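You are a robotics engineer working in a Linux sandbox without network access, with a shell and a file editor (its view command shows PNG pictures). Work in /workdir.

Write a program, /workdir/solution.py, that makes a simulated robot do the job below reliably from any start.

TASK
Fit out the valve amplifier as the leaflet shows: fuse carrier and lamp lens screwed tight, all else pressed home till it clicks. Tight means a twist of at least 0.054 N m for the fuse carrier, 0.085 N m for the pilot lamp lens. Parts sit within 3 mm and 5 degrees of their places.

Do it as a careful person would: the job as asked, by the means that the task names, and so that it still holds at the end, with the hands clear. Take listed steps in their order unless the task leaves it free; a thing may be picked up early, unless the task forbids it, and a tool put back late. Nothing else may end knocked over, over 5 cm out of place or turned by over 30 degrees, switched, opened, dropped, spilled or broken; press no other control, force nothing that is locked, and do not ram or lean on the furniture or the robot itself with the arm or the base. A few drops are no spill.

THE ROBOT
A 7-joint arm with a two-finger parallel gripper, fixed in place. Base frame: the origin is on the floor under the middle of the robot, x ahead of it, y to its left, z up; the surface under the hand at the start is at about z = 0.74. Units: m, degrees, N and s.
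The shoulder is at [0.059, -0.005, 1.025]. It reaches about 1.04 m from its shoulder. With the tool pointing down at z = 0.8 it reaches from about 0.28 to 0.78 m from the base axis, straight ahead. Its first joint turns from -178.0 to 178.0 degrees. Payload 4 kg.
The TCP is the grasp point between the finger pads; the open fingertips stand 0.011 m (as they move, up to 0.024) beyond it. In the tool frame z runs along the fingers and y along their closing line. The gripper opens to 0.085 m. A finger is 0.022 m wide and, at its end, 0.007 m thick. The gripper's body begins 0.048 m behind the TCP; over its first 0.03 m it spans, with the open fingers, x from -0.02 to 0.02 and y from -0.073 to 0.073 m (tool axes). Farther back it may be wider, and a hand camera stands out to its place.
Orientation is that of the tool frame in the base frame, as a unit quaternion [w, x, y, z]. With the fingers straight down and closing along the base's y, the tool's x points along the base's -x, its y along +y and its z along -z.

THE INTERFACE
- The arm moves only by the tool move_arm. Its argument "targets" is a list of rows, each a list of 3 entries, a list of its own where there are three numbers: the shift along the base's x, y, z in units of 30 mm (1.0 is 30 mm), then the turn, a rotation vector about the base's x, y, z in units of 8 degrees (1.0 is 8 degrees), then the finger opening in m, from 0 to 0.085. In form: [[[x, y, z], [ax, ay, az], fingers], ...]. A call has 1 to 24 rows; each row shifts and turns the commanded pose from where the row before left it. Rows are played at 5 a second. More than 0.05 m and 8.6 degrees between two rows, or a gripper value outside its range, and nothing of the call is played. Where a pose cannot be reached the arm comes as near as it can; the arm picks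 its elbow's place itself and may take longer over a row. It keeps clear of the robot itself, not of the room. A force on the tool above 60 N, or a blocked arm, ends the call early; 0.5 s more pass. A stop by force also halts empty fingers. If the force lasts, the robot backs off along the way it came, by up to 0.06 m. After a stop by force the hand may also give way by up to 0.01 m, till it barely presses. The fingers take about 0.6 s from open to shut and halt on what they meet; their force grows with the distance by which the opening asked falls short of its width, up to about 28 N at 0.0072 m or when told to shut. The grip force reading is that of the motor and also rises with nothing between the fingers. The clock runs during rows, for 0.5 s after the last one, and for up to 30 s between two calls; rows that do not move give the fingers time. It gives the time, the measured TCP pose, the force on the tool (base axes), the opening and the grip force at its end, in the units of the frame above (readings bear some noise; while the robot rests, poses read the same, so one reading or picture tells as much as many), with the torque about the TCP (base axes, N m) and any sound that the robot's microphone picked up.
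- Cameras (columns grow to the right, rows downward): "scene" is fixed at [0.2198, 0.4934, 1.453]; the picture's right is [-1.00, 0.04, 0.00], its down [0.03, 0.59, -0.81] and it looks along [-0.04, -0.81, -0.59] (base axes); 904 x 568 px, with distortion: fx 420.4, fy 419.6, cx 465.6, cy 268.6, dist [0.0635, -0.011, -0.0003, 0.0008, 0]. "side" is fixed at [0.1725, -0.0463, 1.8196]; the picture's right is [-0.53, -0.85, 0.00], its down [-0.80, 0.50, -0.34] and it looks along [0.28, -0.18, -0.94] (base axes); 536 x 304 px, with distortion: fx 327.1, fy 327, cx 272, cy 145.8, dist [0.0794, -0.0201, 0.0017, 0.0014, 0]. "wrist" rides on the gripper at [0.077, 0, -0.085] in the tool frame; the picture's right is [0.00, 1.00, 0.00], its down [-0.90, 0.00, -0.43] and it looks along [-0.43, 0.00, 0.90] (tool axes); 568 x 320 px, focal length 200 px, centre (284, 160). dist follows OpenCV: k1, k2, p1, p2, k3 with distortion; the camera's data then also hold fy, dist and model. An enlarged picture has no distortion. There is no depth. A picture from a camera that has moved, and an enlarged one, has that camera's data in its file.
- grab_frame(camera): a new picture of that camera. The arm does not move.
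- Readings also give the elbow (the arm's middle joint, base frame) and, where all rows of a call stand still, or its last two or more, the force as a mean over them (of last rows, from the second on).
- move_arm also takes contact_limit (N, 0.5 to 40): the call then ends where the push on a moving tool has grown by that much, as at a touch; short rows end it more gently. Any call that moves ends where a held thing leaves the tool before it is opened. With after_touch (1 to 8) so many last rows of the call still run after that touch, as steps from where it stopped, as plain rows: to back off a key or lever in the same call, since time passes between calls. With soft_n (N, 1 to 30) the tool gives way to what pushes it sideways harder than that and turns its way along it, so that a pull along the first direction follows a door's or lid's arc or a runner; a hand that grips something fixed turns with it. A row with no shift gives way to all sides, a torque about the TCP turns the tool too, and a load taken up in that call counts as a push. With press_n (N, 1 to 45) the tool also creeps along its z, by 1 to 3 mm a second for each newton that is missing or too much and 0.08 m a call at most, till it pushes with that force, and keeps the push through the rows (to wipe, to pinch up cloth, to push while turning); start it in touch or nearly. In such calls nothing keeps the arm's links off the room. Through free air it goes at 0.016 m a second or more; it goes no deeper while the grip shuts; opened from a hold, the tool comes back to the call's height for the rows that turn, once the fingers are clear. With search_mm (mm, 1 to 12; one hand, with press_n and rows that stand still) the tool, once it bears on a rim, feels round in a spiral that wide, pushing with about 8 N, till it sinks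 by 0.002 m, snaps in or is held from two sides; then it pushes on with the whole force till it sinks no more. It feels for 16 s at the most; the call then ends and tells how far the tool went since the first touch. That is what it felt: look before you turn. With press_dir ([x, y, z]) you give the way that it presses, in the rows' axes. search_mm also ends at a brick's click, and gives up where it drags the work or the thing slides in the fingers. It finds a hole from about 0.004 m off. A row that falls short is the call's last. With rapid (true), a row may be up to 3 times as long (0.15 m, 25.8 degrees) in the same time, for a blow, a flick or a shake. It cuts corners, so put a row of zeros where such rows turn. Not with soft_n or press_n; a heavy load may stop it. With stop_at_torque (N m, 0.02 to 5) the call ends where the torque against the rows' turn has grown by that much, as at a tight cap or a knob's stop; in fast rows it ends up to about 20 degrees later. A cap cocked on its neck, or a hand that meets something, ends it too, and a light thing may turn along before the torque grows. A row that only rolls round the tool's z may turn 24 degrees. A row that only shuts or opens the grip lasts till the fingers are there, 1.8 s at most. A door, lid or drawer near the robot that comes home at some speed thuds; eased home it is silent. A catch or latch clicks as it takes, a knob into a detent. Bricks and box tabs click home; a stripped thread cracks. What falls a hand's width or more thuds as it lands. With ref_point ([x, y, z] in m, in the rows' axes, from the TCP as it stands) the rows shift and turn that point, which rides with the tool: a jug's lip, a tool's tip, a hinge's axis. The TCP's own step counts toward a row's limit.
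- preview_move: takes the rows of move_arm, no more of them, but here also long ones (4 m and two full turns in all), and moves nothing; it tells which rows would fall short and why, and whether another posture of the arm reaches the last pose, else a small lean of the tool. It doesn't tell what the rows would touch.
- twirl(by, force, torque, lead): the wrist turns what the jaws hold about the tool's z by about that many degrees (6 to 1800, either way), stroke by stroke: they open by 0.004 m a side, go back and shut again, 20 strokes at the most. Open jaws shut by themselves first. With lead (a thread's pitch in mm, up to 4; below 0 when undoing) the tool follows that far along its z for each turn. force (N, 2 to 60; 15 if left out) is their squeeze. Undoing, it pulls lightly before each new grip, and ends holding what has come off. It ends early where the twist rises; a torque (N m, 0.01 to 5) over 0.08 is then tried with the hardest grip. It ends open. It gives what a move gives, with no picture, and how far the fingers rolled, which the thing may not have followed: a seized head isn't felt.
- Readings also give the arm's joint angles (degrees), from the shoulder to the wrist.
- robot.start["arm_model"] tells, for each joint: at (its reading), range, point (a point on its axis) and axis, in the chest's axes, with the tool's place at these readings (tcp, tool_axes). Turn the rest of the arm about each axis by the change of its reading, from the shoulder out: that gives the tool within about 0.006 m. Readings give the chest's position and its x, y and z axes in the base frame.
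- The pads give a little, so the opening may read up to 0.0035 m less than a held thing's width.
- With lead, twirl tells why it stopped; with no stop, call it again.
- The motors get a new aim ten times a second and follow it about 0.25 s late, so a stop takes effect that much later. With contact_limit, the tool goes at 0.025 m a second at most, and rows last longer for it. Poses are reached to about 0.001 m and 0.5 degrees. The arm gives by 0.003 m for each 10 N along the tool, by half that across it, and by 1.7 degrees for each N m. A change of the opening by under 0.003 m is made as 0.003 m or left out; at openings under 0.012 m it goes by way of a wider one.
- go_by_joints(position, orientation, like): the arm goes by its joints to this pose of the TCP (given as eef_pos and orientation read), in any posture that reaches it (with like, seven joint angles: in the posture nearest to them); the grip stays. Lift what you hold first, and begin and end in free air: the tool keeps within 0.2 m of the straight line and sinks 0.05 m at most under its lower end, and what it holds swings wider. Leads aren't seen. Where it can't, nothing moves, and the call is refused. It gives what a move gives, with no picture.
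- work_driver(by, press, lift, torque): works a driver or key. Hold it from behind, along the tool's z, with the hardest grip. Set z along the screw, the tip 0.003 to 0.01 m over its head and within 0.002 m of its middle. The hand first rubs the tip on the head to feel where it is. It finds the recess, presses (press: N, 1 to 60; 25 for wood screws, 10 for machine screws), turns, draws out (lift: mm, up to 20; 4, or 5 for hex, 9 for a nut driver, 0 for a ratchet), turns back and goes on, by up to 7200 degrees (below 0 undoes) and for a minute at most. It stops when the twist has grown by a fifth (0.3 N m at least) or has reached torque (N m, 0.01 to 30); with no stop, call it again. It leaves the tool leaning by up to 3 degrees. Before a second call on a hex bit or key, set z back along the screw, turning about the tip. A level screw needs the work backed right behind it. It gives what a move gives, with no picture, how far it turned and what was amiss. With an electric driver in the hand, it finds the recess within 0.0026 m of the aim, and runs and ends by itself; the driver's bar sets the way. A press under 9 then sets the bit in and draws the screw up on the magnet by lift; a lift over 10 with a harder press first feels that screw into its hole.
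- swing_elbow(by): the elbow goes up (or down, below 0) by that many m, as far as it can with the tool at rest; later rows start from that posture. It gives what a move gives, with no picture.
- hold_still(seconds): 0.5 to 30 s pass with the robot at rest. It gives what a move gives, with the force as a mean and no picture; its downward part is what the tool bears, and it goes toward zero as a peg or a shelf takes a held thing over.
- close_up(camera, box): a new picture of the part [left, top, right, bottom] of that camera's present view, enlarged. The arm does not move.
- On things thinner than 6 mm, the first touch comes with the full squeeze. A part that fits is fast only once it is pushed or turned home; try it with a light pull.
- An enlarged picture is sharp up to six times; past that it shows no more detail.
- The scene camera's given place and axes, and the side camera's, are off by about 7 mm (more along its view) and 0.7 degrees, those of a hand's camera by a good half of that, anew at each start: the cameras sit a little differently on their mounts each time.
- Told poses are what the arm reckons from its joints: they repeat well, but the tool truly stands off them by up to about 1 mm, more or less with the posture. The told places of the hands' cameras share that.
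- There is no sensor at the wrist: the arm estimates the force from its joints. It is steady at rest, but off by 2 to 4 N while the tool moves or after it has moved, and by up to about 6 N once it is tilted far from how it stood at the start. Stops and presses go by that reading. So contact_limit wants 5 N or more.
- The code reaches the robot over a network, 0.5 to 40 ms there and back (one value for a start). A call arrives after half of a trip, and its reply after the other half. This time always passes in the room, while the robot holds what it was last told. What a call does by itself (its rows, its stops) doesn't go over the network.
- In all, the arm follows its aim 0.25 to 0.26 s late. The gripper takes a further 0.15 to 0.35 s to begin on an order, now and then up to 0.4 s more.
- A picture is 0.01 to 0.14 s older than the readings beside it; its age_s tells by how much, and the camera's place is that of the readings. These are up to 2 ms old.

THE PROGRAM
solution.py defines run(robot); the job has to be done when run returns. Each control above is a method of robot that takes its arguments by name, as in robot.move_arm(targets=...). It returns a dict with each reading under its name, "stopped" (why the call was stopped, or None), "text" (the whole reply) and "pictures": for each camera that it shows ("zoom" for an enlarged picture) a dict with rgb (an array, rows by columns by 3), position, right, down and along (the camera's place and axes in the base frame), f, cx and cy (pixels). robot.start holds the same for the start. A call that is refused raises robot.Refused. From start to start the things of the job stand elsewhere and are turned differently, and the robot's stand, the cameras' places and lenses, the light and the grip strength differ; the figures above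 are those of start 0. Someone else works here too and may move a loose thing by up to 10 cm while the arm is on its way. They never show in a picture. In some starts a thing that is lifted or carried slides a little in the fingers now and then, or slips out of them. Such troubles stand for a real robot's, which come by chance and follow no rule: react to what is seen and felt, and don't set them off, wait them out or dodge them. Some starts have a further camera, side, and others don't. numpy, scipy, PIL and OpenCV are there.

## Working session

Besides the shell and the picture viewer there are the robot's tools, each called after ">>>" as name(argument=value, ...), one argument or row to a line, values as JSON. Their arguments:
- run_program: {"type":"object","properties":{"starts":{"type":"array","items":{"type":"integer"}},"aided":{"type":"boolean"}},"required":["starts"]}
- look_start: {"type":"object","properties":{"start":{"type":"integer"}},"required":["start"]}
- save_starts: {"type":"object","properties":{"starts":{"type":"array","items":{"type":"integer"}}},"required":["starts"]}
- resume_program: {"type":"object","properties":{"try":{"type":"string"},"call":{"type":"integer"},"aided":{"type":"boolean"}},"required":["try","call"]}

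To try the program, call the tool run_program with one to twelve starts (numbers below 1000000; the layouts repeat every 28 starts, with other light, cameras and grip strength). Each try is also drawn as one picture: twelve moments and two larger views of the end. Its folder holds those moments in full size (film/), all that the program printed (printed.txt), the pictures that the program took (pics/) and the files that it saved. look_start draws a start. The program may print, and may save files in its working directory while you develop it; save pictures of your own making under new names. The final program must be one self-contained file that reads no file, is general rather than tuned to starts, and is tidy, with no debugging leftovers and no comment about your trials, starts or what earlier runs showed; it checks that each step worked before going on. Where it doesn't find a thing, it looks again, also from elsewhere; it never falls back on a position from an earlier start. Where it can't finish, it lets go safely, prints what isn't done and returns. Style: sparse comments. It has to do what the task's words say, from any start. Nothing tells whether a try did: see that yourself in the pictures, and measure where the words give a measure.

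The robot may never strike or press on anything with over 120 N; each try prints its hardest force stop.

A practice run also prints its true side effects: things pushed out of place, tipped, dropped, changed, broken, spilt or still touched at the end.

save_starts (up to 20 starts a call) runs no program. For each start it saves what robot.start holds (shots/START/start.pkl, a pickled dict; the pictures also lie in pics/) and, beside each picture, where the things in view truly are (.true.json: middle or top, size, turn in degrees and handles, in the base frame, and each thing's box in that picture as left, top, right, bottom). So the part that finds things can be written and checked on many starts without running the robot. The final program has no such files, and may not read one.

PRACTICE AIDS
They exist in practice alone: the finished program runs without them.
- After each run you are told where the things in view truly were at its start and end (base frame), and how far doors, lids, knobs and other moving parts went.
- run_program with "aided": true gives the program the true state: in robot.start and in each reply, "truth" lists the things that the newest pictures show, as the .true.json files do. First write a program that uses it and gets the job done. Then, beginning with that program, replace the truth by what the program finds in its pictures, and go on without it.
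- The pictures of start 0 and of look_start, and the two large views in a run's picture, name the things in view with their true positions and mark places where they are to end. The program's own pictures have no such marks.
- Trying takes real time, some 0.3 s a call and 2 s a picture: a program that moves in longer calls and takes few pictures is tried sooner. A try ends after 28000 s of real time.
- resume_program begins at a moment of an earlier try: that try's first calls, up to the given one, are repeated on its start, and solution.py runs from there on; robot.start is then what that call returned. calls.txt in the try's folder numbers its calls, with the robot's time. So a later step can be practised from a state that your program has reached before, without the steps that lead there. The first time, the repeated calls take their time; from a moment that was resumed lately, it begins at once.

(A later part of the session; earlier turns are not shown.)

```bash
cd /workdir && cat src/a_math.py src/b_model.py src/c_arm.py src/c_world.py
```

```text
"""Fits out the valve amplifier in the order of its leaflet.

Everything is planned in the bench frame: origin on the floor under the middle of the chassis,
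x to the right along its front, y toward the leaflet, z up. Lengths are in metres.
"""
import contextlib
import functools
import itertools
from dataclasses import dataclass, replace

import cv2
import numpy as np
from scipy import ndimage
from scipy.optimize import least_squares, milp
from scipy.spatial.transform import Rotation

MM = 0.001
EX, EY, UP = np.eye(3)


class Trouble(Exception):
    """A step did not work out."""


class Lost(Trouble):
    """A part is not where it was thought to be."""


class Unreachable(Trouble):
    """The hand cannot get to a place."""


def unit(v):
    v = np.asarray(v, float)
    return v / np.maximum(np.linalg.norm(v, axis=-1, keepdims=True), 1e-12)


def turn(axis, degrees):
    return Rotation.from_rotvec(unit(axis) * np.radians(np.asarray(degrees, float))[..., None]).as_matrix()


def rotvec(matrix):
    return np.degrees(Rotation.from_matrix(matrix).as_rotvec())


def heading(degrees):
    a = np.radians(degrees)
    return np.stack([np.cos(a), np.sin(a), np.zeros_like(a)], -1)


def bearing(v):
    return np.degrees(np.arctan2(v[..., 1], v[..., 0]))


def angle_between(a, b):
    return np.degrees(np.arccos(np.clip((unit(a) * unit(b)).sum(-1), -1, 1)))


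def wrap(degrees):
    return (degrees + 180) % 360 - 180


def hand_axes(azimuth, lean=0.0):
    """Tool axes with the camera toward azimuth and the fingers leaning that way from straight down."""
    return turn(UP, azimuth) @ turn(EY, -np.asarray(lean, float)) @ np.diag([1.0, -1.0, -1.0])


def frame_along(axis):
    """Axes whose z is the given one."""
    a = unit(np.cross(axis, [0.31, 0.55, 0.775]))
    return np.stack([a, np.cross(axis, a), axis], -1)


def slant(azimuth, tilt):
    tilt = np.radians(tilt)
    return heading(azimuth) * np.sin(tilt)[..., None] + UP * np.cos(tilt)[..., None]


# ---------------------------------------------------------------- the kit, in millimetres where whole

TABLE, BOARD, DECK = 0.740, 0.754, 0.804
DECK_HALF = (0.180, 0.105)
DIALS = np.array([[x, -0.072, DECK] for x in (-0.115, -0.067, -0.019, 0.029, 0.077)])

BLOCKS = {  # x, y and z ranges
    "table": (-665, 720, -420, 385, 690, 740),
    "board": (-428, 428, -154, 154, 730, 754),
    "chassis": (-180, 180, -105, 105, 750, 804),
    "rack": (-418, -230, -83, 33, 750, 768),
    "handle block": (233, 327, -43, 83, 750, 767),
    "bulb block": (368, 402, -33, 63, 750, 783),
    "big core": (-55, 23, 50, 91, 800, 863),
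    "big bells": (-48, 16, 32, 106, 800, 856),
    "small core": (-146, -75, 50, 91, 800, 851),
    "small bells": (-138, -82, 36, 104, 800, 846),
    "wall": (-1500, 1500, 385, 600, 0, 2000),
    "shelf": (-1200, -675, -600, 400, 0, 2000),
}
POSTS = [(x / MM, -72, 4, 815) for x in DIALS[:, 0]] + [(x, -12, 12.5, 820) for x in (-118, -66, -14)]  # x, y, r, top
POSTS += [(46, -8, 16, 808.3), (112, -8, 16, 808.3), (66, 66, 16, 808.3), (124, -72, 8.5, 809), (122, 66, 9.5, 809)]

FINISHES = {  # what a pixel counts for: as it is, if loose, dark, pale, orange; and the finish's shine
    "black": (-1.0, 1.0, 1.0, 0.0, -0.8, 0.0),
    "cream": (-0.8, 0.3, -0.2, 1.5, -0.3, 0.5),
    "steel": (-0.8, 0.3, 0.7, 1.5, -0.3, 0.85),
    "hollow": (-0.6, 0.3, 1.0, 1.0, -0.3, 0.0),
    "glass": (-0.8, 0.4, 1.4, 0.8, -0.3, 0.0),
    "getter": (-0.9, 0.5, 1.4, 0.8, -0.3, 0.4),
    "pins": (-0.2, 0.0, 0.6, 0.8, 0.3, 0.0),
    "mirror": (-0.4, 0.3, 0.6, 0.8, -0.2, 1.0),
    "orange": (-1.0, 0.6, -0.3, 0.0, 1.8, 0.0),
}


@dataclass(eq=False)
class Kind:
    """A turned part."""
    name: str
    outline: tuple  # (height, radius, finish up to the next point), from the middle of the foot to the top
    mark: str  # the finish that tells it from others
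    grips: tuple = ()  # ranges of height where the fingers may take it
    peg: float = 0  # length that goes into a hole
    rings: tuple = ()  # (height, radius) of discs seen through the glass

    def __post_init__(self):
        self.heights, self.radii = np.array([row[:2] for row in self.outline], float).T * MM
        self.length, self.radius, self.peg = self.heights.max(), self.radii.max(), self.peg * MM
        self.finishes = [row[2] for row in self.outline[:-1]]
        self.sides = np.hypot(np.diff(self.heights), np.diff(self.radii))
        self.normals = np.c_[np.diff(self.heights), -np.diff(self.radii)] / self.sides[:, None]
        self.drums = []
        for a, b, r in zip(self.heights[:-1], self.heights[1:], np.maximum(self.radii[:-1], self.radii[1:])):
            if b > a and self.drums and abs(r - self.drums[-1][2]) < 1.2 * MM:
                self.drums[-1] = self.drums[-1][0], b, max(r, self.drums[-1][2])
            elif b > a:
                self.drums.append((a, b, r))

    def radius_at(self, height):
        return np.interp(height, self.heights[1:-1], self.radii[1:-1])


def knob(colour):
    outline = (0, 0, colour), (0, 12, colour), (3, 12, colour), (5, 9.4, colour), (19, 8.7, colour), (19, 0)
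    return Kind(colour + " knob", outline, colour, ((5.5, 19),))


def rod(name, length, radius):
    return Kind(name, ((0, 0, "steel"), (0, radius, "steel"), (length, radius, "steel"), (length, 0)), "steel")


BULB = Kind("pilot bulb", ((0, 0, "pins"), (0, 4, "pins"), (8, 4, "cream"), (8.5, 6, "cream"), (22, 6, "cream"),
                           (25.3, 3.6, "cream"), (25.7, 0)), "cream", ((9, 22),), 8)
FUSE = Kind("fuse carrier", ((0, 0, "steel"), (1.3, 3.1, "steel"), (27.5, 3.2, "black"), (27.5, 9.2, "black"),
                             (43.6, 9.2, "black"), (43.6, 0)), "black", ((28, 43.5),), 27)
LENS = Kind("lamp lens", ((0, 0, "hollow"), (0, 12.3, "mirror"), (17, 12.3, "mirror"), (17, 11.2, "orange"),
                          (24, 11.2, "orange"), (28.3, 8, "orange"), (30, 0)), "orange", ((0.5, 16.5),))
CREAM_KNOB, BLACK_KNOB = knob("cream"), knob("black")
SMALL = Kind("small valve", ((0, 0, "pins"), (0, 6.3, "pins"), (6, 6.3, "pins"), (7, 10.4, "glass"),
                             (44, 10.4, "getter"), (48, 10.1, "getter"), (53, 5.8, "getter"), (55, 0)),
             "getter", ((8, 47),), 6, ((14, 8), (39.5, 8)))
SHIELD = Kind("valve shield", ((0, 0, "hollow"), (0, 13.9, "steel"), (58.5, 13.9, "steel"), (60, 12, "steel"),
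                               (60, 5.5, "black"), (60, 0)), "steel", ((1, 58),))
OCTAL = (0, 0, "pins"), (0, 3.7, "pins"), (3.5, 3.7, "pins"), (3.5, 9.7, "pins")
POWER = Kind("power valve", (*OCTAL, (12.5, 9.7, "black"), (12.5, 15.9, "black"), (31, 15.9, "black"),
                             (31, 14.5, "glass"), (67.5, 14.5, "getter"), (73, 14, "getter"), (80, 8.5, "getter"),
                             (83, 0)), "black", ((13, 30.5), (31.5, 71)), 12.5, ((39.5, 12), (67, 12)))
RECTIFIER = Kind("rectifier", (*OCTAL, (12.5, 9.7, "orange"), (12.5, 15.9, "orange"), (30.5, 15.9, "orange"),
                               (30.5, 14.5, "glass"), (39, 15.5, "glass"), (61, 19.5, "glass"), (71, 17.5, "glass"),
                               (80, 13, "glass"), (85.5, 12.6, "getter"), (91, 12.3, "getter"), (95, 7.5, "getter"),
                               (97, 0)), "orange", ((13, 30), (56, 66), (80, 91)), 12.5, ((39.5, 12), (75, 12)))
BAR, LEG, PEG = rod("bar", 70, 6), rod("leg", 42, 6), rod("peg", 10, 3.7)
HANDLE = Kind("handle", rod("", 68, 51).outline, "steel", peg=10)
BAR_HEIGHT, LEG_SPREAD = 0.0625, 0.045


@dataclass(eq=False)
class Part:
    kind: Kind
    foot: np.ndarray
    frame: np.ndarray  # its z runs from foot to top; a handle's bar lies along its y
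    score: float = 0.0

    @classmethod
    def about(cls, kind, middle, axis, score=0.0):
        return cls(kind, middle - axis * kind.length / 2, frame_along(axis), score)

    @property
    def axis(self):
        return self.frame[:, 2]

    @property
    def middle(self):
        return self.at(self.kind.length / 2)

    def at(self, height):
        return self.foot + np.asarray(height)[..., None] * self.axis

    def carried(self, p, r):
        """The part as it lies when the frame that it is given in takes that pose."""
        return Part(self.kind, p + r @ self.foot, r @ self.frame, self.score)

    def seen_from(self, p, r):
        return self.carried(-p @ r, r.T)

    def moved(self, shift, spin=(0, 0, 0)):
        r = Rotation.from_rotvec(spin).as_matrix()
        return self.carried(self.middle + shift - r @ self.middle, r)

    def pieces(self):
        """The turned parts that it consists of."""
        if self.kind is not HANDLE:
            return [self]
        pieces = [Part.about(BAR, BAR_HEIGHT * UP, EY)]
        pieces += [Part(kind, np.array([0, y, z]), np.eye(3)) for y in (-LEG_SPREAD, LEG_SPREAD)
                   for kind, z in ((LEG, HANDLE.peg), (PEG, 0))]
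        return [piece.carried(self.foot, self.frame) for piece in pieces]

    def drums(self):
        stretch = {BAR: 0.016}
        return [(piece.at((a + b) / 2), piece.axis, (b - a) / 2 + stretch.get(piece.kind, 0), radius)
                for piece in self.pieces() for a, b, radius in piece.kind.drums]

    def skin(self, spacing=0.005):
        """Points on its surface."""
        points = []
        for piece in self.pieces():
            kind = piece.kind
            heights = np.r_[kind.heights + 1e-6, kind.heights - 1e-6, np.arange(0, kind.length, spacing)]
            heights = np.unique(heights.clip(0, kind.length))
            ring = heading(np.arange(0, 360, 30)) @ piece.frame.T
            points.append(piece.at(heights)[:, None] + kind.radius_at(heights)[:, None, None] * ring)
        return np.vstack(points).reshape(-1, 3)


def upright(kind, x, y, z):
    return Part(kind, np.array([x, y, z]) * MM, np.eye(3))


HOLDERS = [upright(BULB, 385, -15, 775), upright(FUSE, 385, 45, 756)]
HOLDERS += [upright(kind, x, y, z) for x in (-258, -324, -390)
            for kind, y, z in ((SMALL, -64, 762), (POWER, 6, 755.5), (RECTIFIER, 6, 755.5))]
HOLDERS += [upright(HANDLE, x, 20, 758) for x in (250, 310)]


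@dataclass(eq=False)
class Seat:
    label: str
    home: Part
    rim: float  # height of the foot where a part that is off centre is held up
    clear: float  # height of the foot over all that stands on the seat
    torque: float = 0  # to screw it with


def stands_in(part, seat):
    return (part.kind is seat.home.kind and np.linalg.norm((part.foot - seat.home.foot)[:2]) < 0.004
            and angle_between(part.axis, UP) < 6 and part.foot[2] < seat.rim - 0.0015)


SEATS = [Seat("PILOT", upright(BULB, 124, -72, 801), 0.809, 0.809),
         Seat("FUSE", upright(FUSE, 122, 66, 782), 0.809, 0.809, 0.08),
         Seat("PILOT", upright(LENS, 124, -72, 804), 0.811, 0.827, 0.12)]
SEATS += [Seat(f"dial {i + 1}", upright(BLACK_KNOB if 0 < i < 4 else CREAM_KNOB, x / MM, -72, 806), 0.815, 0.815)
          for i, x in enumerate(DIALS[:, 0])]
SEATS += [Seat(f"ECC83 {i + 1}", upright(kind, x, -12, z), rim, clear)
          for kind, z, rim, clear in ((SMALL, 805, 0.814, 0.820), (SHIELD, 804, 0.820, 0.860))
          for i, x in enumerate((-118, -66, -14))]
SEATS += [Seat(label, upright(kind, x, y, 796), 0.8083, 0.8083) for label, kind, x, y in
          (("5Y3", RECTIFIER, 66, 66), ("left 6V6", POWER, 46, -8), ("right 6V6", POWER, 112, -8))]
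SEATS += [Seat(side + " grommets", upright(HANDLE, x, 0, 796), 0.806, 0.806)
          for side, x in (("left", -166), ("right", 166))]


# ---------------------------------------------------------------- arm

UPPER_ARM, FOREARM, WRIST_TO_TCP = 0.4208, 0.3144, 0.3095
JOINT_LOW = np.array([-175, -126, -175, 2, -175, -117, -175])
JOINT_HIGH = np.array([175, 126, 175, 145, 175, 117, 175])
JOINT_MARGIN = np.array([15, 10, 10, 12, 12, 6, 12])
FLANGE = np.diag([-1.0, -1.0, 1.0])
FULL_OPEN = 0.085
STILL = np.zeros(3), np.zeros(3)


class Kinematics:
    """The arm as a shoulder, an elbow and a wrist, in the bench frame."""

    def __init__(self, shoulder, yaw):
        self.shoulder = shoulder
        self.base = turn(UP, yaw)

    def forward(self, q):
        r = self.base @ turn(UP, q[..., 0]) @ turn(EY, q[..., 1]) @ turn(UP, -q[..., 2])
        p = self.shoulder + UPPER_ARM * r[..., 2]
        r = r @ turn(EY, q[..., 3])
        p = p + FOREARM * r[..., 2]
        r = r @ turn(UP, -q[..., 4]) @ turn(EY, q[..., 5]) @ turn(UP, -q[..., 6]) @ FLANGE
        return p + WRIST_TO_TCP * r[..., 2], r

    def elbow(self, q):
        return self.shoulder + UPPER_ARM * (self.base @ turn(UP, q[..., 0]) @ turn(EY, q[..., 1]))[..., 2]

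    def inverse(self, p, r, roll=0.0):
        """Joint angles for poses, the fifth near roll, and by how many degrees they keep inside their range."""
        w = (p - WRIST_TO_TCP * r[..., 2] - self.shoulder) @ self.base
        d = np.linalg.norm(w, axis=-1)
        bend = (d ** 2 - UPPER_ARM ** 2 - FOREARM ** 2) / (2 * UPPER_ARM * FOREARM)
        q4 = np.arccos(np.clip(bend, -1, 1))
        q2 = np.arccos(w[..., 2] / d) - np.arctan2(FOREARM * np.sin(q4), UPPER_ARM + FOREARM * np.cos(q4))
        forearm = self.base @ turn(UP, bearing(w)) @ turn(EY, np.degrees(q2 + q4))
        hand = np.swapaxes(forearm, -1, -2) @ r @ FLANGE
        side = np.where(np.abs(wrap(bearing(hand[..., 2]) + roll)) > 101, -1.0, 1.0)
        q5 = -np.arctan2(side * hand[..., 1, 2], side * hand[..., 0, 2])
        q6 = side * np.arccos(np.clip(hand[..., 2, 2], -1, 1))
        q7 = -np.arctan2(side * hand[..., 2, 1], -side * hand[..., 2, 0])
        q = np.degrees(np.stack([np.radians(bearing(w)), q2, 0 * q2, q4, q5, q6, q7], -1))
        room = (np.minimum(q - JOINT_LOW, JOINT_HIGH - q) - JOINT_MARGIN).min(-1)
        return q, room - 100 * np.maximum(bend - 1, 0)

    def room_beside(self, p, r, q):
        """The room at poses close to those of q; none if the wrist would have to swing round."""
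        near, room = self.inverse(p, r)
        return np.where(np.abs(near - q).max(-1) < 60, room, -90)


class Arm:
    """The robot's controls, with poses in the bench frame."""

    def __init__(self, robot):
        self.robot = robot
        self.reading = robot.start
        self.opening = FULL_OPEN
        self.snapped = False
        self.load = None  # the held part, in the tool frame
        self.origin, self.axes = np.zeros(3), np.eye(3)
        self.aim = self.p, self.r
        self.set_bench(np.zeros(3), 0.0)

    def set_bench(self, origin, yaw):
        p, r = self.origin + self.axes @ self.aim[0], self.axes @ self.aim[1]
        self.origin, self.yaw, self.axes = np.asarray(origin, float), yaw, turn(UP, yaw)
        self.aim = (p - self.origin) @ self.axes, self.axes.T @ r
        start = self.robot.start
        points = np.array(start["arm_model"]["point"])
        shoulder = np.array(start["chest position"]) + [points[0, 0], points[0, 1], points[1, 2]]
        self.kin = Kinematics((shoulder - self.origin) @ self.axes, -yaw)

    @property
    def p(self):
        return (np.array(self.reading["eef_pos"]) - self.origin) @ self.axes

    @property
    def r(self):
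        return self.axes.T @ Rotation.from_quat(np.roll(self.reading["orientation"], -1)).as_matrix()

    @property
    def q(self):
        return np.array(self.reading["joint angles"])

    @property
    def force(self):
        return np.array(self.reading.get("mean force", self.reading["force"])) @ self.axes

    @property
    def width(self):
        return self.reading["width"]

    def ask(self, name, **arguments):
        try:
            reply = getattr(self.robot, name)(**arguments)
        except self.robot.Refused as refusal:
            raise Trouble(f"{name} was refused: {refusal}") from refusal
        self.snapped |= any(line.startswith("heard") and "snap" in line for line in reply["text"].split("\n"))
        return reply

    def call(self, name, **arguments):
        self.reading = self.ask(name, **arguments)
        self.sync()
        return self.reading

    def sync(self):
        """Takes the measured pose for the commanded one, as it is in free air."""
        self.aim = self.p, self.r

    def play(self, steps, **options):
        """Plays (shift, turn) steps from the commanded pose; tells why they ended early, if they did."""
        for i in range(0, len(steps), 24):
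            p, r = self.aim
            rows = []
            for shift, spin in steps[i:i + 24]:
                rows.append([(self.axes @ shift / 0.03).tolist(), (self.axes @ spin / 8).tolist(), float(self.opening)])
                p, r = p + shift, Rotation.from_rotvec(spin, degrees=True).as_matrix() @ r
            reply = self.call("move_arm", targets=rows, **options)
            if self.load is not None and self.width < 0.004:
                kind, self.load = self.load.kind, None
                raise Lost(f"the {kind.name} slipped out")
            if reply["stopped"] or "out of reach" in reply["text"]:
                return reply["stopped"] or "out of reach"
            if "press_n" not in options:
                self.aim = p, r
        return None

    def follow(self, legs, rest=1, **options):
        """Plays legs of poses and a step length one after the other, easing in and out of each."""
        steps, (p, r) = [], self.aim
        for poses, step in legs:
            ps, rs = (np.array(x) for x in zip((p, r), *poses))
            spins = rotvec(rs[1:] @ np.swapaxes(rs[:-1], 1, 2))
            cost = np.maximum(np.linalg.norm(np.diff(ps, axis=0), axis=1) / step, np.linalg.norm(spins, axis=1) / 8.2)
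            marks = np.r_[0, np.cumsum(cost + 1e-9)]
            paces = np.r_[0.5, np.ones(int(marks[-1])), 0.5] if marks[-1] > 0.5 else np.ones(1)
            for s in np.cumsum(paces) / paces.sum() * marks[-1]:
                i = min(np.searchsorted(marks, s) - 1, len(cost) - 1)
                t = (s - marks[i]) / (marks[i + 1] - marks[i])
                p_next = ps[i] + t * (ps[i + 1] - ps[i])
                r_next = Rotation.from_rotvec(t * spins[i], degrees=True).as_matrix() @ rs[i]
                steps.append((p_next - p, rotvec(r_next @ r.T)))
                p, r = p_next, r_next
        return self.play(steps + [STILL] * rest, **options)

    def line(self, p, r=None, step=0.01, **options):
        return self.follow([([(p, self.aim[1] if r is None else r)], step)], **options)

    def fingers(self, opening):
        self.opening = min(opening, FULL_OPEN)
        self.play([STILL])

    def by_joints(self, p, r):
        quaternion = np.roll(Rotation.from_matrix(self.axes @ r).as_quat(), 1)
        return self.call("go_by_joints", position=(self.origin + self.axes @ p).tolist(),
                         orientation=quaternion.tolist(), like=self.kin.inverse(p, r)[0].tolist())


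# ---------------------------------------------------------------- what is in the way


def tip_reach(opening):
    """How far the fingertips stand beyond the TCP."""
    return np.sqrt(0.0575 ** 2 - (0.037 - (0.0854 - opening) / 2) ** 2) - 0.033


@functools.lru_cache(maxsize=None)
def hand_balls(opening):
    """The hand as balls (x, y, z, radius) in the tool frame."""
    h, t = opening / 2 / MM, tip_reach(opening) / MM
    knuckle = np.interp(h, [0, 10, 42.7], [58, 61, 64.4]), np.interp(h, [0, 10, 42.7], [-67.5, -71, -90])
    finger = [(x, h + 3.5, t - z, 3.5) for x in (-7.5, 0, 7.5) for z in (3.5, 9, 15, 21, 27, 34)]
    finger += [(x, h + y, t - 0.5, 0.5) for x in (-10.5, 0, 10.5) for y in (0.5, 6.5)]
    finger += [(x, h + 9, t - z, 5) for x in (-3, 3) for z in (11, 19, 27, 35)]
    finger += [(x, h + y, t - 49.5, 8) for x in (-7.5, 7.5) for y in (9, 17, 25)]
    finger += [(x, y, z, 8) for x in (-7, 7) for y, z in np.linspace((h + 26, t - 50), knuckle, 4)[1:]]
    finger += [(x, y, z, 7) for x in (-12.5, 12.5) for y, z in np.linspace((h + 8, t - 47), (13, -78), 4)[:3]]
    finger += [(x, 10, -59, 10) for x in (-9, 9)] + [(0, 24, -84, 20), (0, 46, -88, 15)]
    finger += [(60, 24, -150, 26), (82, 14, -102, 24)]
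    body = [(0, 0, -110, 39), (0, 0, -135, 40), (-42, 0, -100, 19), (-42, 0, -116, 19), (52, 0, -112, 20)]
    body += [(0, 0, -z, 49) for z in (165, 200, 240, 275, 310)]
    return np.array(finger + [(x, -y, z, r) for x, y, z, r in finger] + body) * MM


def drum_distance(points, middle, axis, half, radius):
    local = points - middle.astype(points.dtype)
    along = local @ axis.astype(points.dtype)
    a = np.abs(along) - half
    b = np.sqrt(np.maximum(np.einsum("...i,...i", local, local) - along ** 2, 0)) - radius
    return np.hypot(np.maximum(a, 0), np.maximum(b, 0)) + np.minimum(np.maximum(a, b), 0)


def box_distance(points, middle, half, axes):
    d = np.abs((points - middle.astype(points.dtype)) @ axes.astype(points.dtype)) - half.astype(points.dtype)
    outside = np.maximum(d, 0)
    depth = np.minimum(np.maximum(np.maximum(d[:, 0], d[:, 1]), d[:, 2]), 0)
    return np.sqrt(np.einsum("ij,ij->i", outside, outside)) + depth


def distance_to(parts, points):
    return np.min([drum_distance(points, *drum) for part in parts for drum in part.drums()]
                  or [np.ones(points.shape[:-1])], 0)


def box(ranges):
    low, high = np.reshape(ranges, (3, 2)).T * MM
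    return (low + high) / 2, (high - low) / 2, np.eye(3)


UNSEEN = [box((-650, -150, -400, 400, 740, 855)), box((-700, 700, -400, 400, 740, 825))]  # where parts may stand


class World:
    """Boxes and cylinders, with the distance to them."""

    def __init__(self):
        self.boxes = {name: box(ranges) for name, ranges in BLOCKS.items()}
        self.boxes["leaflet"] = np.array([0.015, 0.348, 0.810]), np.array([0.28, 0.175, 0.1]), turn(EX, 53.5)
        self.posts = [(np.array([x, y, DECK / MM]) * MM, UP, top * MM - DECK, radius * MM) for x, y, radius, top in POSTS]
        self.unseen = UNSEEN
        self.fitted, self.loose, self.heaps = [], [], []

    def distance(self, points, reach=0.08, without=None, loose=True):
        """Distance from points to all that lies within reach of them."""
        flat = points.reshape(-1, 3).astype(np.float32)
        nearest = np.full(len(flat), reach, np.float32)
        if not len(flat):
            return nearest.reshape(points.shape[:-1])
        columns = np.ascontiguousarray(flat.T)
        low, high = columns.min(1), columns.max(1)
        parts = self.fitted + self.loose * loose
        drums = self.posts + self.heaps * loose + [drum for part in parts if part is not without for drum in part.drums()]
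        solids = [(box_distance, b, np.abs(b[2]) @ b[1]) for b in [*self.boxes.values()] + self.unseen * loose]
        solids += [(drum_distance, d, np.abs(d[1]) * d[2] + d[3]) for d in drums]
        for measure, solid, span in solids:
            first, last = solid[0] - span - reach, solid[0] + span + reach
            if (first < high).all() and (last > low).all():
                near = np.flatnonzero((columns[2] < last[2]) & (columns[0] > first[0]) & (columns[0] < last[0])
                                      & (columns[1] > first[1]) & (columns[1] < last[1]))
                nearest[near] = np.minimum(nearest[near], measure(flat[near], *solid))
        return nearest.reshape(points.shape[:-1])

    def clearance(self, p, r, balls, **options):
        """The least gap between the balls, riding with the tool, and the world, for each pose."""
        points = p[..., None, :] + balls[:, :3] @ np.swapaxes(r, -1, -2)
        return (self.distance(points, **options) - balls[:, 3]).min(-1)
```

```bash
cd /workdir && cat src/d_eyes.py src/d_move.py src/f_colour.py
```

```text
# ---------------------------------------------------------------- cameras


class View:
    """A picture with its camera's place and axes in the bench frame."""

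    def __init__(self, picture, arm, mount=None):
        self.picture, self.rgb = picture, picture["rgb"]
        self.focal = np.array([picture["f"], picture.get("fy", picture["f"])])
        self.centre = np.array([picture["cx"], picture["cy"]]) - 0.5
        self.dist = picture.get("dist")
        self.place(arm.origin, arm.axes, np.zeros(6) if mount is None else mount)

    def place(self, origin, bench_axes, mount):
        u, _, v = np.linalg.svd(np.array([self.picture[k] for k in ("right", "down", "along")]).T)
        told = u @ v
        self.at = (self.picture["position"] + told @ mount[:3] - origin) @ bench_axes
        self.axes = bench_axes.T @ told @ Rotation.from_rotvec(mount[3:]).as_matrix()
        return self

    def project(self, points):
        local = (points - self.at) @ self.axes
        xy = local[..., :2] / np.maximum(local[..., 2:], 1e-3)
        if self.dist is not None:
            k1, k2, p1, p2, k3 = self.dist
            x, y = xy[..., 0], xy[..., 1]
            rr = np.minimum(x * x + y * y, 3.0)
            gain = 1 + rr * (k1 + rr * (k2 + rr * k3))
            xy = np.stack([x * gain + 2 * p1 * x * y + p2 * (rr + 2 * x * x),
                           y * gain + p1 * (rr + 2 * y * y) + 2 * p2 * x * y], -1)
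        return xy * self.focal + self.centre

    def rays(self, pixels):
        xy = (np.asarray(pixels, float) - self.centre) / self.focal
        if self.dist is not None:
            xy = cv2.undistortPoints(xy.reshape(-1, 1, 2), np.eye(3), np.asarray(self.dist)).reshape(xy.shape)
        return np.concatenate([xy, np.ones(xy.shape[:-1] + (1,))], -1) @ self.axes.T

    def on_level(self, pixels, z):
        rays = self.rays(pixels)
        return self.at + rays * (z - self.at[2]) / np.minimum(rays[..., 2:], -1e-3)

    def inside(self, pixels, border=0):
        h, w = self.rgb.shape[:2]
        u, v = pixels[..., 0], pixels[..., 1]
        return (u >= border) & (u <= w - 1 - border) & (v >= border) & (v <= h - 1 - border)

    def flatten(self, image, middle, half, step):
        """The picture as a map of the level plane through middle; rows run along y."""
        xs, ys = (np.arange(-round(h / step), round(h / step) + 1) * step for h in half)
        grid = np.stack([*np.meshgrid(xs, ys), np.zeros((len(ys), len(xs)))], -1) + middle
        uv = self.project(grid).astype(np.float32)
        return cv2.remap(image, uv[..., 0], uv[..., 1], cv2.INTER_LINEAR), self.inside(uv)


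class Eyes:
    """Takes pictures, and knows how the hand camera truly sits."""

    def __init__(self, mover):
        self.mover, self.arm = mover, mover.arm
        arm = self.arm
        self.mount = np.zeros(6)
        self.wide = arm.robot.start["pictures"]["wrist"]
        self.size = np.array(self.wide["rgb"].shape[1::-1])
        self.told = View(self.wide, arm, self.mount)
        self.told = (self.told.at - arm.p) @ arm.r, arm.r.T @ self.told.axes

    @property
    def in_tool(self):
        at, axes = self.told
        return at + axes @ self.mount[:3], axes @ Rotation.from_rotvec(self.mount[3:]).as_matrix()

    def pose_for(self, point, distance, azimuth, lean, above=0.0, aside=0.0):
        """A tool pose that shows the point so many degrees above and beside the picture's middle."""
        at, axes = self.in_tool
        r = hand_axes(azimuth, lean)
        sight = unit(np.stack([np.tan(np.radians(aside)), -np.tan(np.radians(above)), np.ones_like(above)], -1))
        offset = at + np.asarray(distance)[..., None] * sight @ axes.T
        return point - (r @ offset[..., None])[..., 0], r

    def go_and_see(self, point, toward, distance, span, part=None):
        """A picture of the point from as near to the direction toward as the arm can come."""
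        arm, mover = self.arm, self.mover
        wide = span > 0.8 * distance
        grid = np.meshgrid([1, 1.25, 1.6], np.arange(-30, 211, 15), np.arange(-30, 71, 10),
                           [16] if wide else [8, 22], [0] if wide else [-25, 0, 25])
        far, azimuth, lean, above, aside = (g.ravel().astype(float) for g in grid)
        p, r = self.pose_for(point, far * distance, azimuth, lean, above, aside)
        q, room = arm.kin.inverse(p, r)
        sight = unit(p + r @ self.in_tool[0] - point)
        cost = (angle_between(sight, toward) + 25 * (far - 1) + 0.1 * np.abs(aside)
                + 0.06 * np.abs(q - arm.q).max(-1) + 0.04 * np.abs(q[:, 4:] * [1, 0, 1]).max(-1))
        order = np.argsort(cost + 1e3 * (room <= 0))[:min(400, (room > 0).sum())]
        if part is not None:
            path = point + sight[order, None] * np.arange(part.kind.radius + 0.004, 0.12, 0.006)[:, None]
            cost[order] += 40 * (mover.world.distance(path, reach=0.01, without=part).min(1) < 0.005)
            order = order[np.argsort(cost[order])]
        for i in order[mover.gaps(p[order], r[order], q[order], mover.balls) > BERTH + 5 * MM][:8]:
            if mover.travel(p[i], r[i], rest=2):
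                return self.wrist(point, span)
        raise Unreachable("no place to look from")

    def wrist(self, point=None, span=None):
        """A picture from the hand; with a point, enlarged so that it shows a ball of that span there."""
        arm = self.arm
        if point is None:
            picture = arm.ask("grab_frame", camera="wrist")["pictures"]["wrist"]
        else:
            at, axes = self.in_tool
            local = ((point - arm.p) @ arm.r - at) @ axes
            focal = self.wide["f"]
            stretch = np.linalg.norm(local) / local[2]
            zoom = np.clip(self.size[1] * local[2] / (focal * span * stretch), 1.01, 6)
            half = self.size / 2 / zoom
            middle = np.clip(local[:2] / local[2] * focal + self.size / 2, half, self.size - half)
            box = np.r_[middle - half, middle + half]
            picture = arm.ask("close_up", camera="wrist", box=box.tolist())["pictures"]["zoom"]
        view = View(picture, arm, self.mount)
        view.hand = arm.p, arm.r, arm.width
        return view

    def fixed(self, camera):
        return View(self.arm.ask("grab_frame", camera=camera)["pictures"][camera], self.arm)


# ---------------------------------------------------------------- getting about

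BERTH, LEAST_GAP = 0.022, 1.2 * MM


def body_balls(opening, load=None):
    hand = hand_balls(round(float(np.clip(opening, 0, FULL_OPEN)), 3))
    if load is None:
        return hand
    skin = load.skin(0.008)
    return np.vstack([hand, np.c_[skin, np.zeros(len(skin))]])


class Mover:
    """Takes the hand and its load from pose to pose, clear of the world."""

    def __init__(self, arm, world):
        self.arm, self.world = arm, world

    @property
    def balls(self):
        return body_balls(self.arm.width, self.arm.load)

    def gaps(self, p, r, q, balls, without=None):
        forearm = np.linspace(p - WRIST_TO_TCP * r[..., 2], self.arm.kin.elbow(q), 6, axis=-2)
        return np.minimum(self.world.clearance(p, r, balls, without=without),
                          self.world.distance(forearm).min(-1) - 0.05)

    def stations(self, p, r, q, balls, without=None):
        """Places in the open that a straight move from this pose reaches, as (cost, place, joint angles)."""
        inward = unit((self.arm.kin.shoulder - p) * [1, 1, 0])
        lifts = np.arange(0, 0.211, 0.0075)
        rs = np.broadcast_to(r, (len(lifts), 3, 3))
        best = {}
        for extra, way in enumerate((UP, UP + 0.35 * inward, UP - r[:, 2], UP + 0.8 * inward, UP - 0.5 * inward)):
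            line = p + lifts[:, None] * unit(way)
            qs, room = self.arm.kin.inverse(line, rs, q[4])
            gaps = self.gaps(line, rs, qs, balls, without)
            narrowest = np.minimum.accumulate(gaps)
            jumps = np.r_[0, np.maximum.accumulate(np.abs(np.diff(qs, axis=0)).max(1))]
            free = ((gaps >= BERTH) & (narrowest >= min(gaps[0] - 0.3 * MM, LEAST_GAP)) & (jumps < 20)
                    & (np.minimum.accumulate(room) >= min(room[0] - 1, 0)))
            costs = lifts + 0.004 * extra + 20 * (min(gaps[0], BERTH) - np.minimum(narrowest, BERTH))
            for i in (0, 4, 8, 13, 20, 28):
                if free[i] and costs[i] < best.get(i, [np.inf])[0]:
                    best[i] = costs[i], line[i], q + qs[i] - qs[0]
            if len(best) == 6:
                break
        return list(best.values())

    def sweep(self, corners):
        qs = np.vstack([np.linspace(a, b, int(np.abs(b - a).max() / 2.5) + 3) for a, b in itertools.pairwise(corners)])
        return (*self.arm.kin.forward(qs), qs)

    def detours(self, start, goal):
        """Joint angles to pass on the way: none at first, then ever higher ones."""
        kin = self.arm.kin
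        turned, between = kin.forward((start[2] + goal[2]) / 2)[1], (start[1] + goal[1]) / 2
        arches = [kin.inverse(between + arch * UP, turned, (start[2][4] + goal[2][4]) / 2) for arch in (0.08, 0.2)]
        aloft = np.array([0, 15, 0, 80, 0, 80, 0]) + (start[2] + goal[2]) / 2 * [1, 0, 0, 0, 0, 0, 1]
        return [[], *([q] if room > 0 else None for q, room in arches), [aloft]]

    def route(self, p, r):
        arm, balls = self.arm, self.balls
        rises = self.stations(arm.p, arm.r, arm.q, balls)
        drops = self.stations(p, r, arm.kin.inverse(p, r)[0], balls)
        pairs = sorted(itertools.product(rises, drops), key=lambda pair: pair[0][0] + pair[1][0])
        for ways in zip(*(self.detours(*pair) for pair in pairs)):
            for ((_, p0, q0), (_, p1, q1)), way in zip(pairs, ways):
                if way is None:
                    continue
                ps, rs, qs = self.sweep([q0, *way, q1])
                if all(self.gaps(ps[::n], rs[::n], qs[::n], balls).min() >= BERTH - 0.003 for n in (4, 1)):
                    ps += np.linspace(p0 - ps[0], p1 - ps[-1], len(ps))
                    return [([(p0, arm.r)], 0.03), ([*zip(ps[1:-1], rs[1:-1]), (p1, r)], 0.045), ([(p, r)], 0.03)]
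        return None

    def travel(self, p, r, rest=1):
        """Goes to the pose; False if there is no free way."""
        arm = self.arm
        for _ in range(3):
            if abs(arm.q[2]) > 20:
                arm.call("swing_elbow", by=0.15)
            arm.sync()
            legs = self.route(p, r)
            if legs is None:
                return False
            ended = arm.follow(legs, rest=rest)
            if ended and ended != "out of reach":
                raise Trouble("the arm was held up: " + ended)
            arm.sync()
            if np.linalg.norm(arm.p - p) < 0.003 and np.linalg.norm(rotvec(arm.r @ r.T)) < 2:
                return True
        return False


# ---------------------------------------------------------------- telling parts from what is behind them

MAT, WOOD, RED = 1, 2, 3
SURFACES = {"table": MAT, "board": WOOD, "rack": WOOD, "handle block": WOOD, "bulb block": WOOD, "chassis": RED}
PLAIN_LIGHT = {MAT: (4.15, 4.40, 4.165), WOOD: (5.09, 4.92, 4.56)}  # log of red, green and blue


def step_up(x, middle, width):
    return np.clip((x - middle) / width + 0.5, 0, 1)


def backdrop(view, world):
    """Which fixed surface each pixel would show, how far off it is, and whether it is level."""
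    h, w = view.rgb.shape[:2]
    rays = view.rays(np.stack(np.meshgrid(np.arange(0.5, w, 2), np.arange(0.5, h, 2)), -1)).astype(np.float32)
    depth = np.full(rays.shape[:2], 3, np.float32)
    surface, level = np.zeros((2, *depth.shape), np.uint8)
    for name, (middle, half, axes) in world.boxes.items():
        eye, slope = (view.at - middle) @ axes, 1 / (rays @ axes.astype(np.float32) + 1e-9)
        a, b = slope * (-half - eye).astype(np.float32), slope * (half - eye).astype(np.float32)
        entries, exits = cv2.split(np.minimum(a, b)), cv2.split(np.maximum(a, b))
        near, far = functools.reduce(np.maximum, entries), functools.reduce(np.minimum, exits)
        hit = (near < far) & (near > 0) & (near < depth)
        depth[hit], surface[hit], level[hit] = near[hit], SURFACES.get(name, 0), (near == entries[2])[hit]
    return [cv2.resize(image, (w, h), interpolation=cv2.INTER_NEAREST) for image in (surface, depth, level)]


def hand_mask(view):
    p, r, width = view.hand
    balls = body_balls(width)
    points = p + balls[:, :3] @ r.T
    depth = (points - view.at) @ view.axes[:, 2]
    mask = np.zeros(view.rgb.shape[:2], np.uint8)
    for pixel, radius, z in zip(view.project(points), balls[:, 3], depth):
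        if z > 0.035 and radius < 0.012:
            cv2.circle(mask, np.round(pixel).astype(int), int((radius + 0.002) * 1.15 * view.focal[0] / z), 1, -1)
    return mask > 0


def log_colour(view):
    return np.log(cv2.GaussianBlur(view.rgb.astype(np.float32), (0, 0), 0.9) + 3)


def colour_cast(views, world):
    offsets = []
    for view in views:
        surface, colour = backdrop(view, world)[0], log_colour(view)
        offsets += [np.median(colour[surface == kind], 0) - plain for kind, plain in PLAIN_LIGHT.items()
                    if (surface == kind).mean() > 0.08]
    return np.median(offsets, 0).astype(np.float32)


def local_mean(image, weight, radius):
    small = [cv2.resize(x, None, fx=0.125, fy=0.125, interpolation=cv2.INTER_AREA) for x in (image * weight, weight)]
    total, count = (cv2.GaussianBlur(x, (0, 0), radius / 8) for x in small)
    return cv2.resize(total / (count + 1e-3), image.shape[::-1])


def sort_pixels(view, world, cast):
    """Maps of how much each pixel looks like a loose thing and like each finish."""
    view.colour = log_colour(view) - cast
    r, g, b = cv2.split(view.colour)
    warm, blue = r - g, b - g
    surface, view.depth, level = backdrop(view, world)
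    scale = view.focal[0] / np.median(view.depth[surface > 0] if surface.any() else view.depth)
    slack = np.ones((2 * int(0.003 * scale) + 1,) * 2, np.uint8)
    looks = {MAT: step_up(-warm, 0.13, 0.09) * step_up(-blue, 0.10, 0.10) * step_up(g, 2.9, 0.6),
             WOOD: step_up(-blue - 0.1 * np.maximum(4.6 - g, 0), 0.26, 0.1) * step_up(warm, 0.08, 0.08)
             * step_up(-warm, -0.38, 0.1) * step_up(blue, -0.97, 0.2) * step_up(g, 3.2, 0.5),
             RED: step_up(warm, 0.28, 0.15) * step_up(blue + np.maximum(3.9 - g, 0), -0.45, 0.15)}
    too_dark = np.zeros_like(g)
    for kind, darkest_shadow in ((RED, 0.8), (MAT, 0.62), (WOOD, 0.62)):
        top = cv2.erode(((surface == kind) & level).astype(np.uint8), slack).astype(np.float32)
        too_dark += top * step_up(local_mean(g, top * looks[kind], 0.015 * scale) - g, darkest_shadow, 0.3)
    sheen = top * step_up(g, 4.8, 0.2)
    for channel, tolerance in ((blue, 0.07), (g, 0.10)):
        sheen = sheen * step_up(-np.abs(channel - local_mean(channel, top, 0.015 * scale)), -tolerance, 0.04)
    bare = np.max([looks[kind] * cv2.dilate((surface == kind).astype(np.uint8), slack) for kind in looks], 0)
    loose = 1 - np.maximum(bare * (1 - too_dark), cv2.erode(sheen, np.ones((3, 3))))
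    grey = step_up(-np.hypot(warm - 0.02, blue + 0.08), -0.32, 0.15)
    dark = np.max([step_up(-g, -4.5, 0.5) * grey, step_up(-np.maximum(r, b), -3.5, 0.4), too_dark * bare], 0)
    pale = step_up(g, 4.45, 0.6) * grey
    orange = np.maximum(step_up(warm, 0.3, 0.12) * step_up(-blue, 0.4, 0.2), step_up(-blue, 0.9, 0.3)) * (1 - dark)
    _, patches, stats, _ = cv2.connectedComponentsWithStats((orange * loose > 0.3).astype(np.uint8))
    orange[(stats[:, cv2.CC_STAT_AREA] > (0.05 * scale) ** 2)[patches]] = 0
    view.hidden = hand_mask(view)
    view.soft = cv2.GaussianBlur(np.sqrt(view.rgb.astype(np.float32) + 2), (0, 0), 0.9)
    known = (cv2.erode((surface > 0).astype(np.uint8), slack) > 0) & ~view.hidden
    view.room = (view.depth + np.float32(0.003)) * known
    view.maps = np.dstack([loose, dark * loose, pale * loose, orange * loose]).astype(np.float32)
    return view
```

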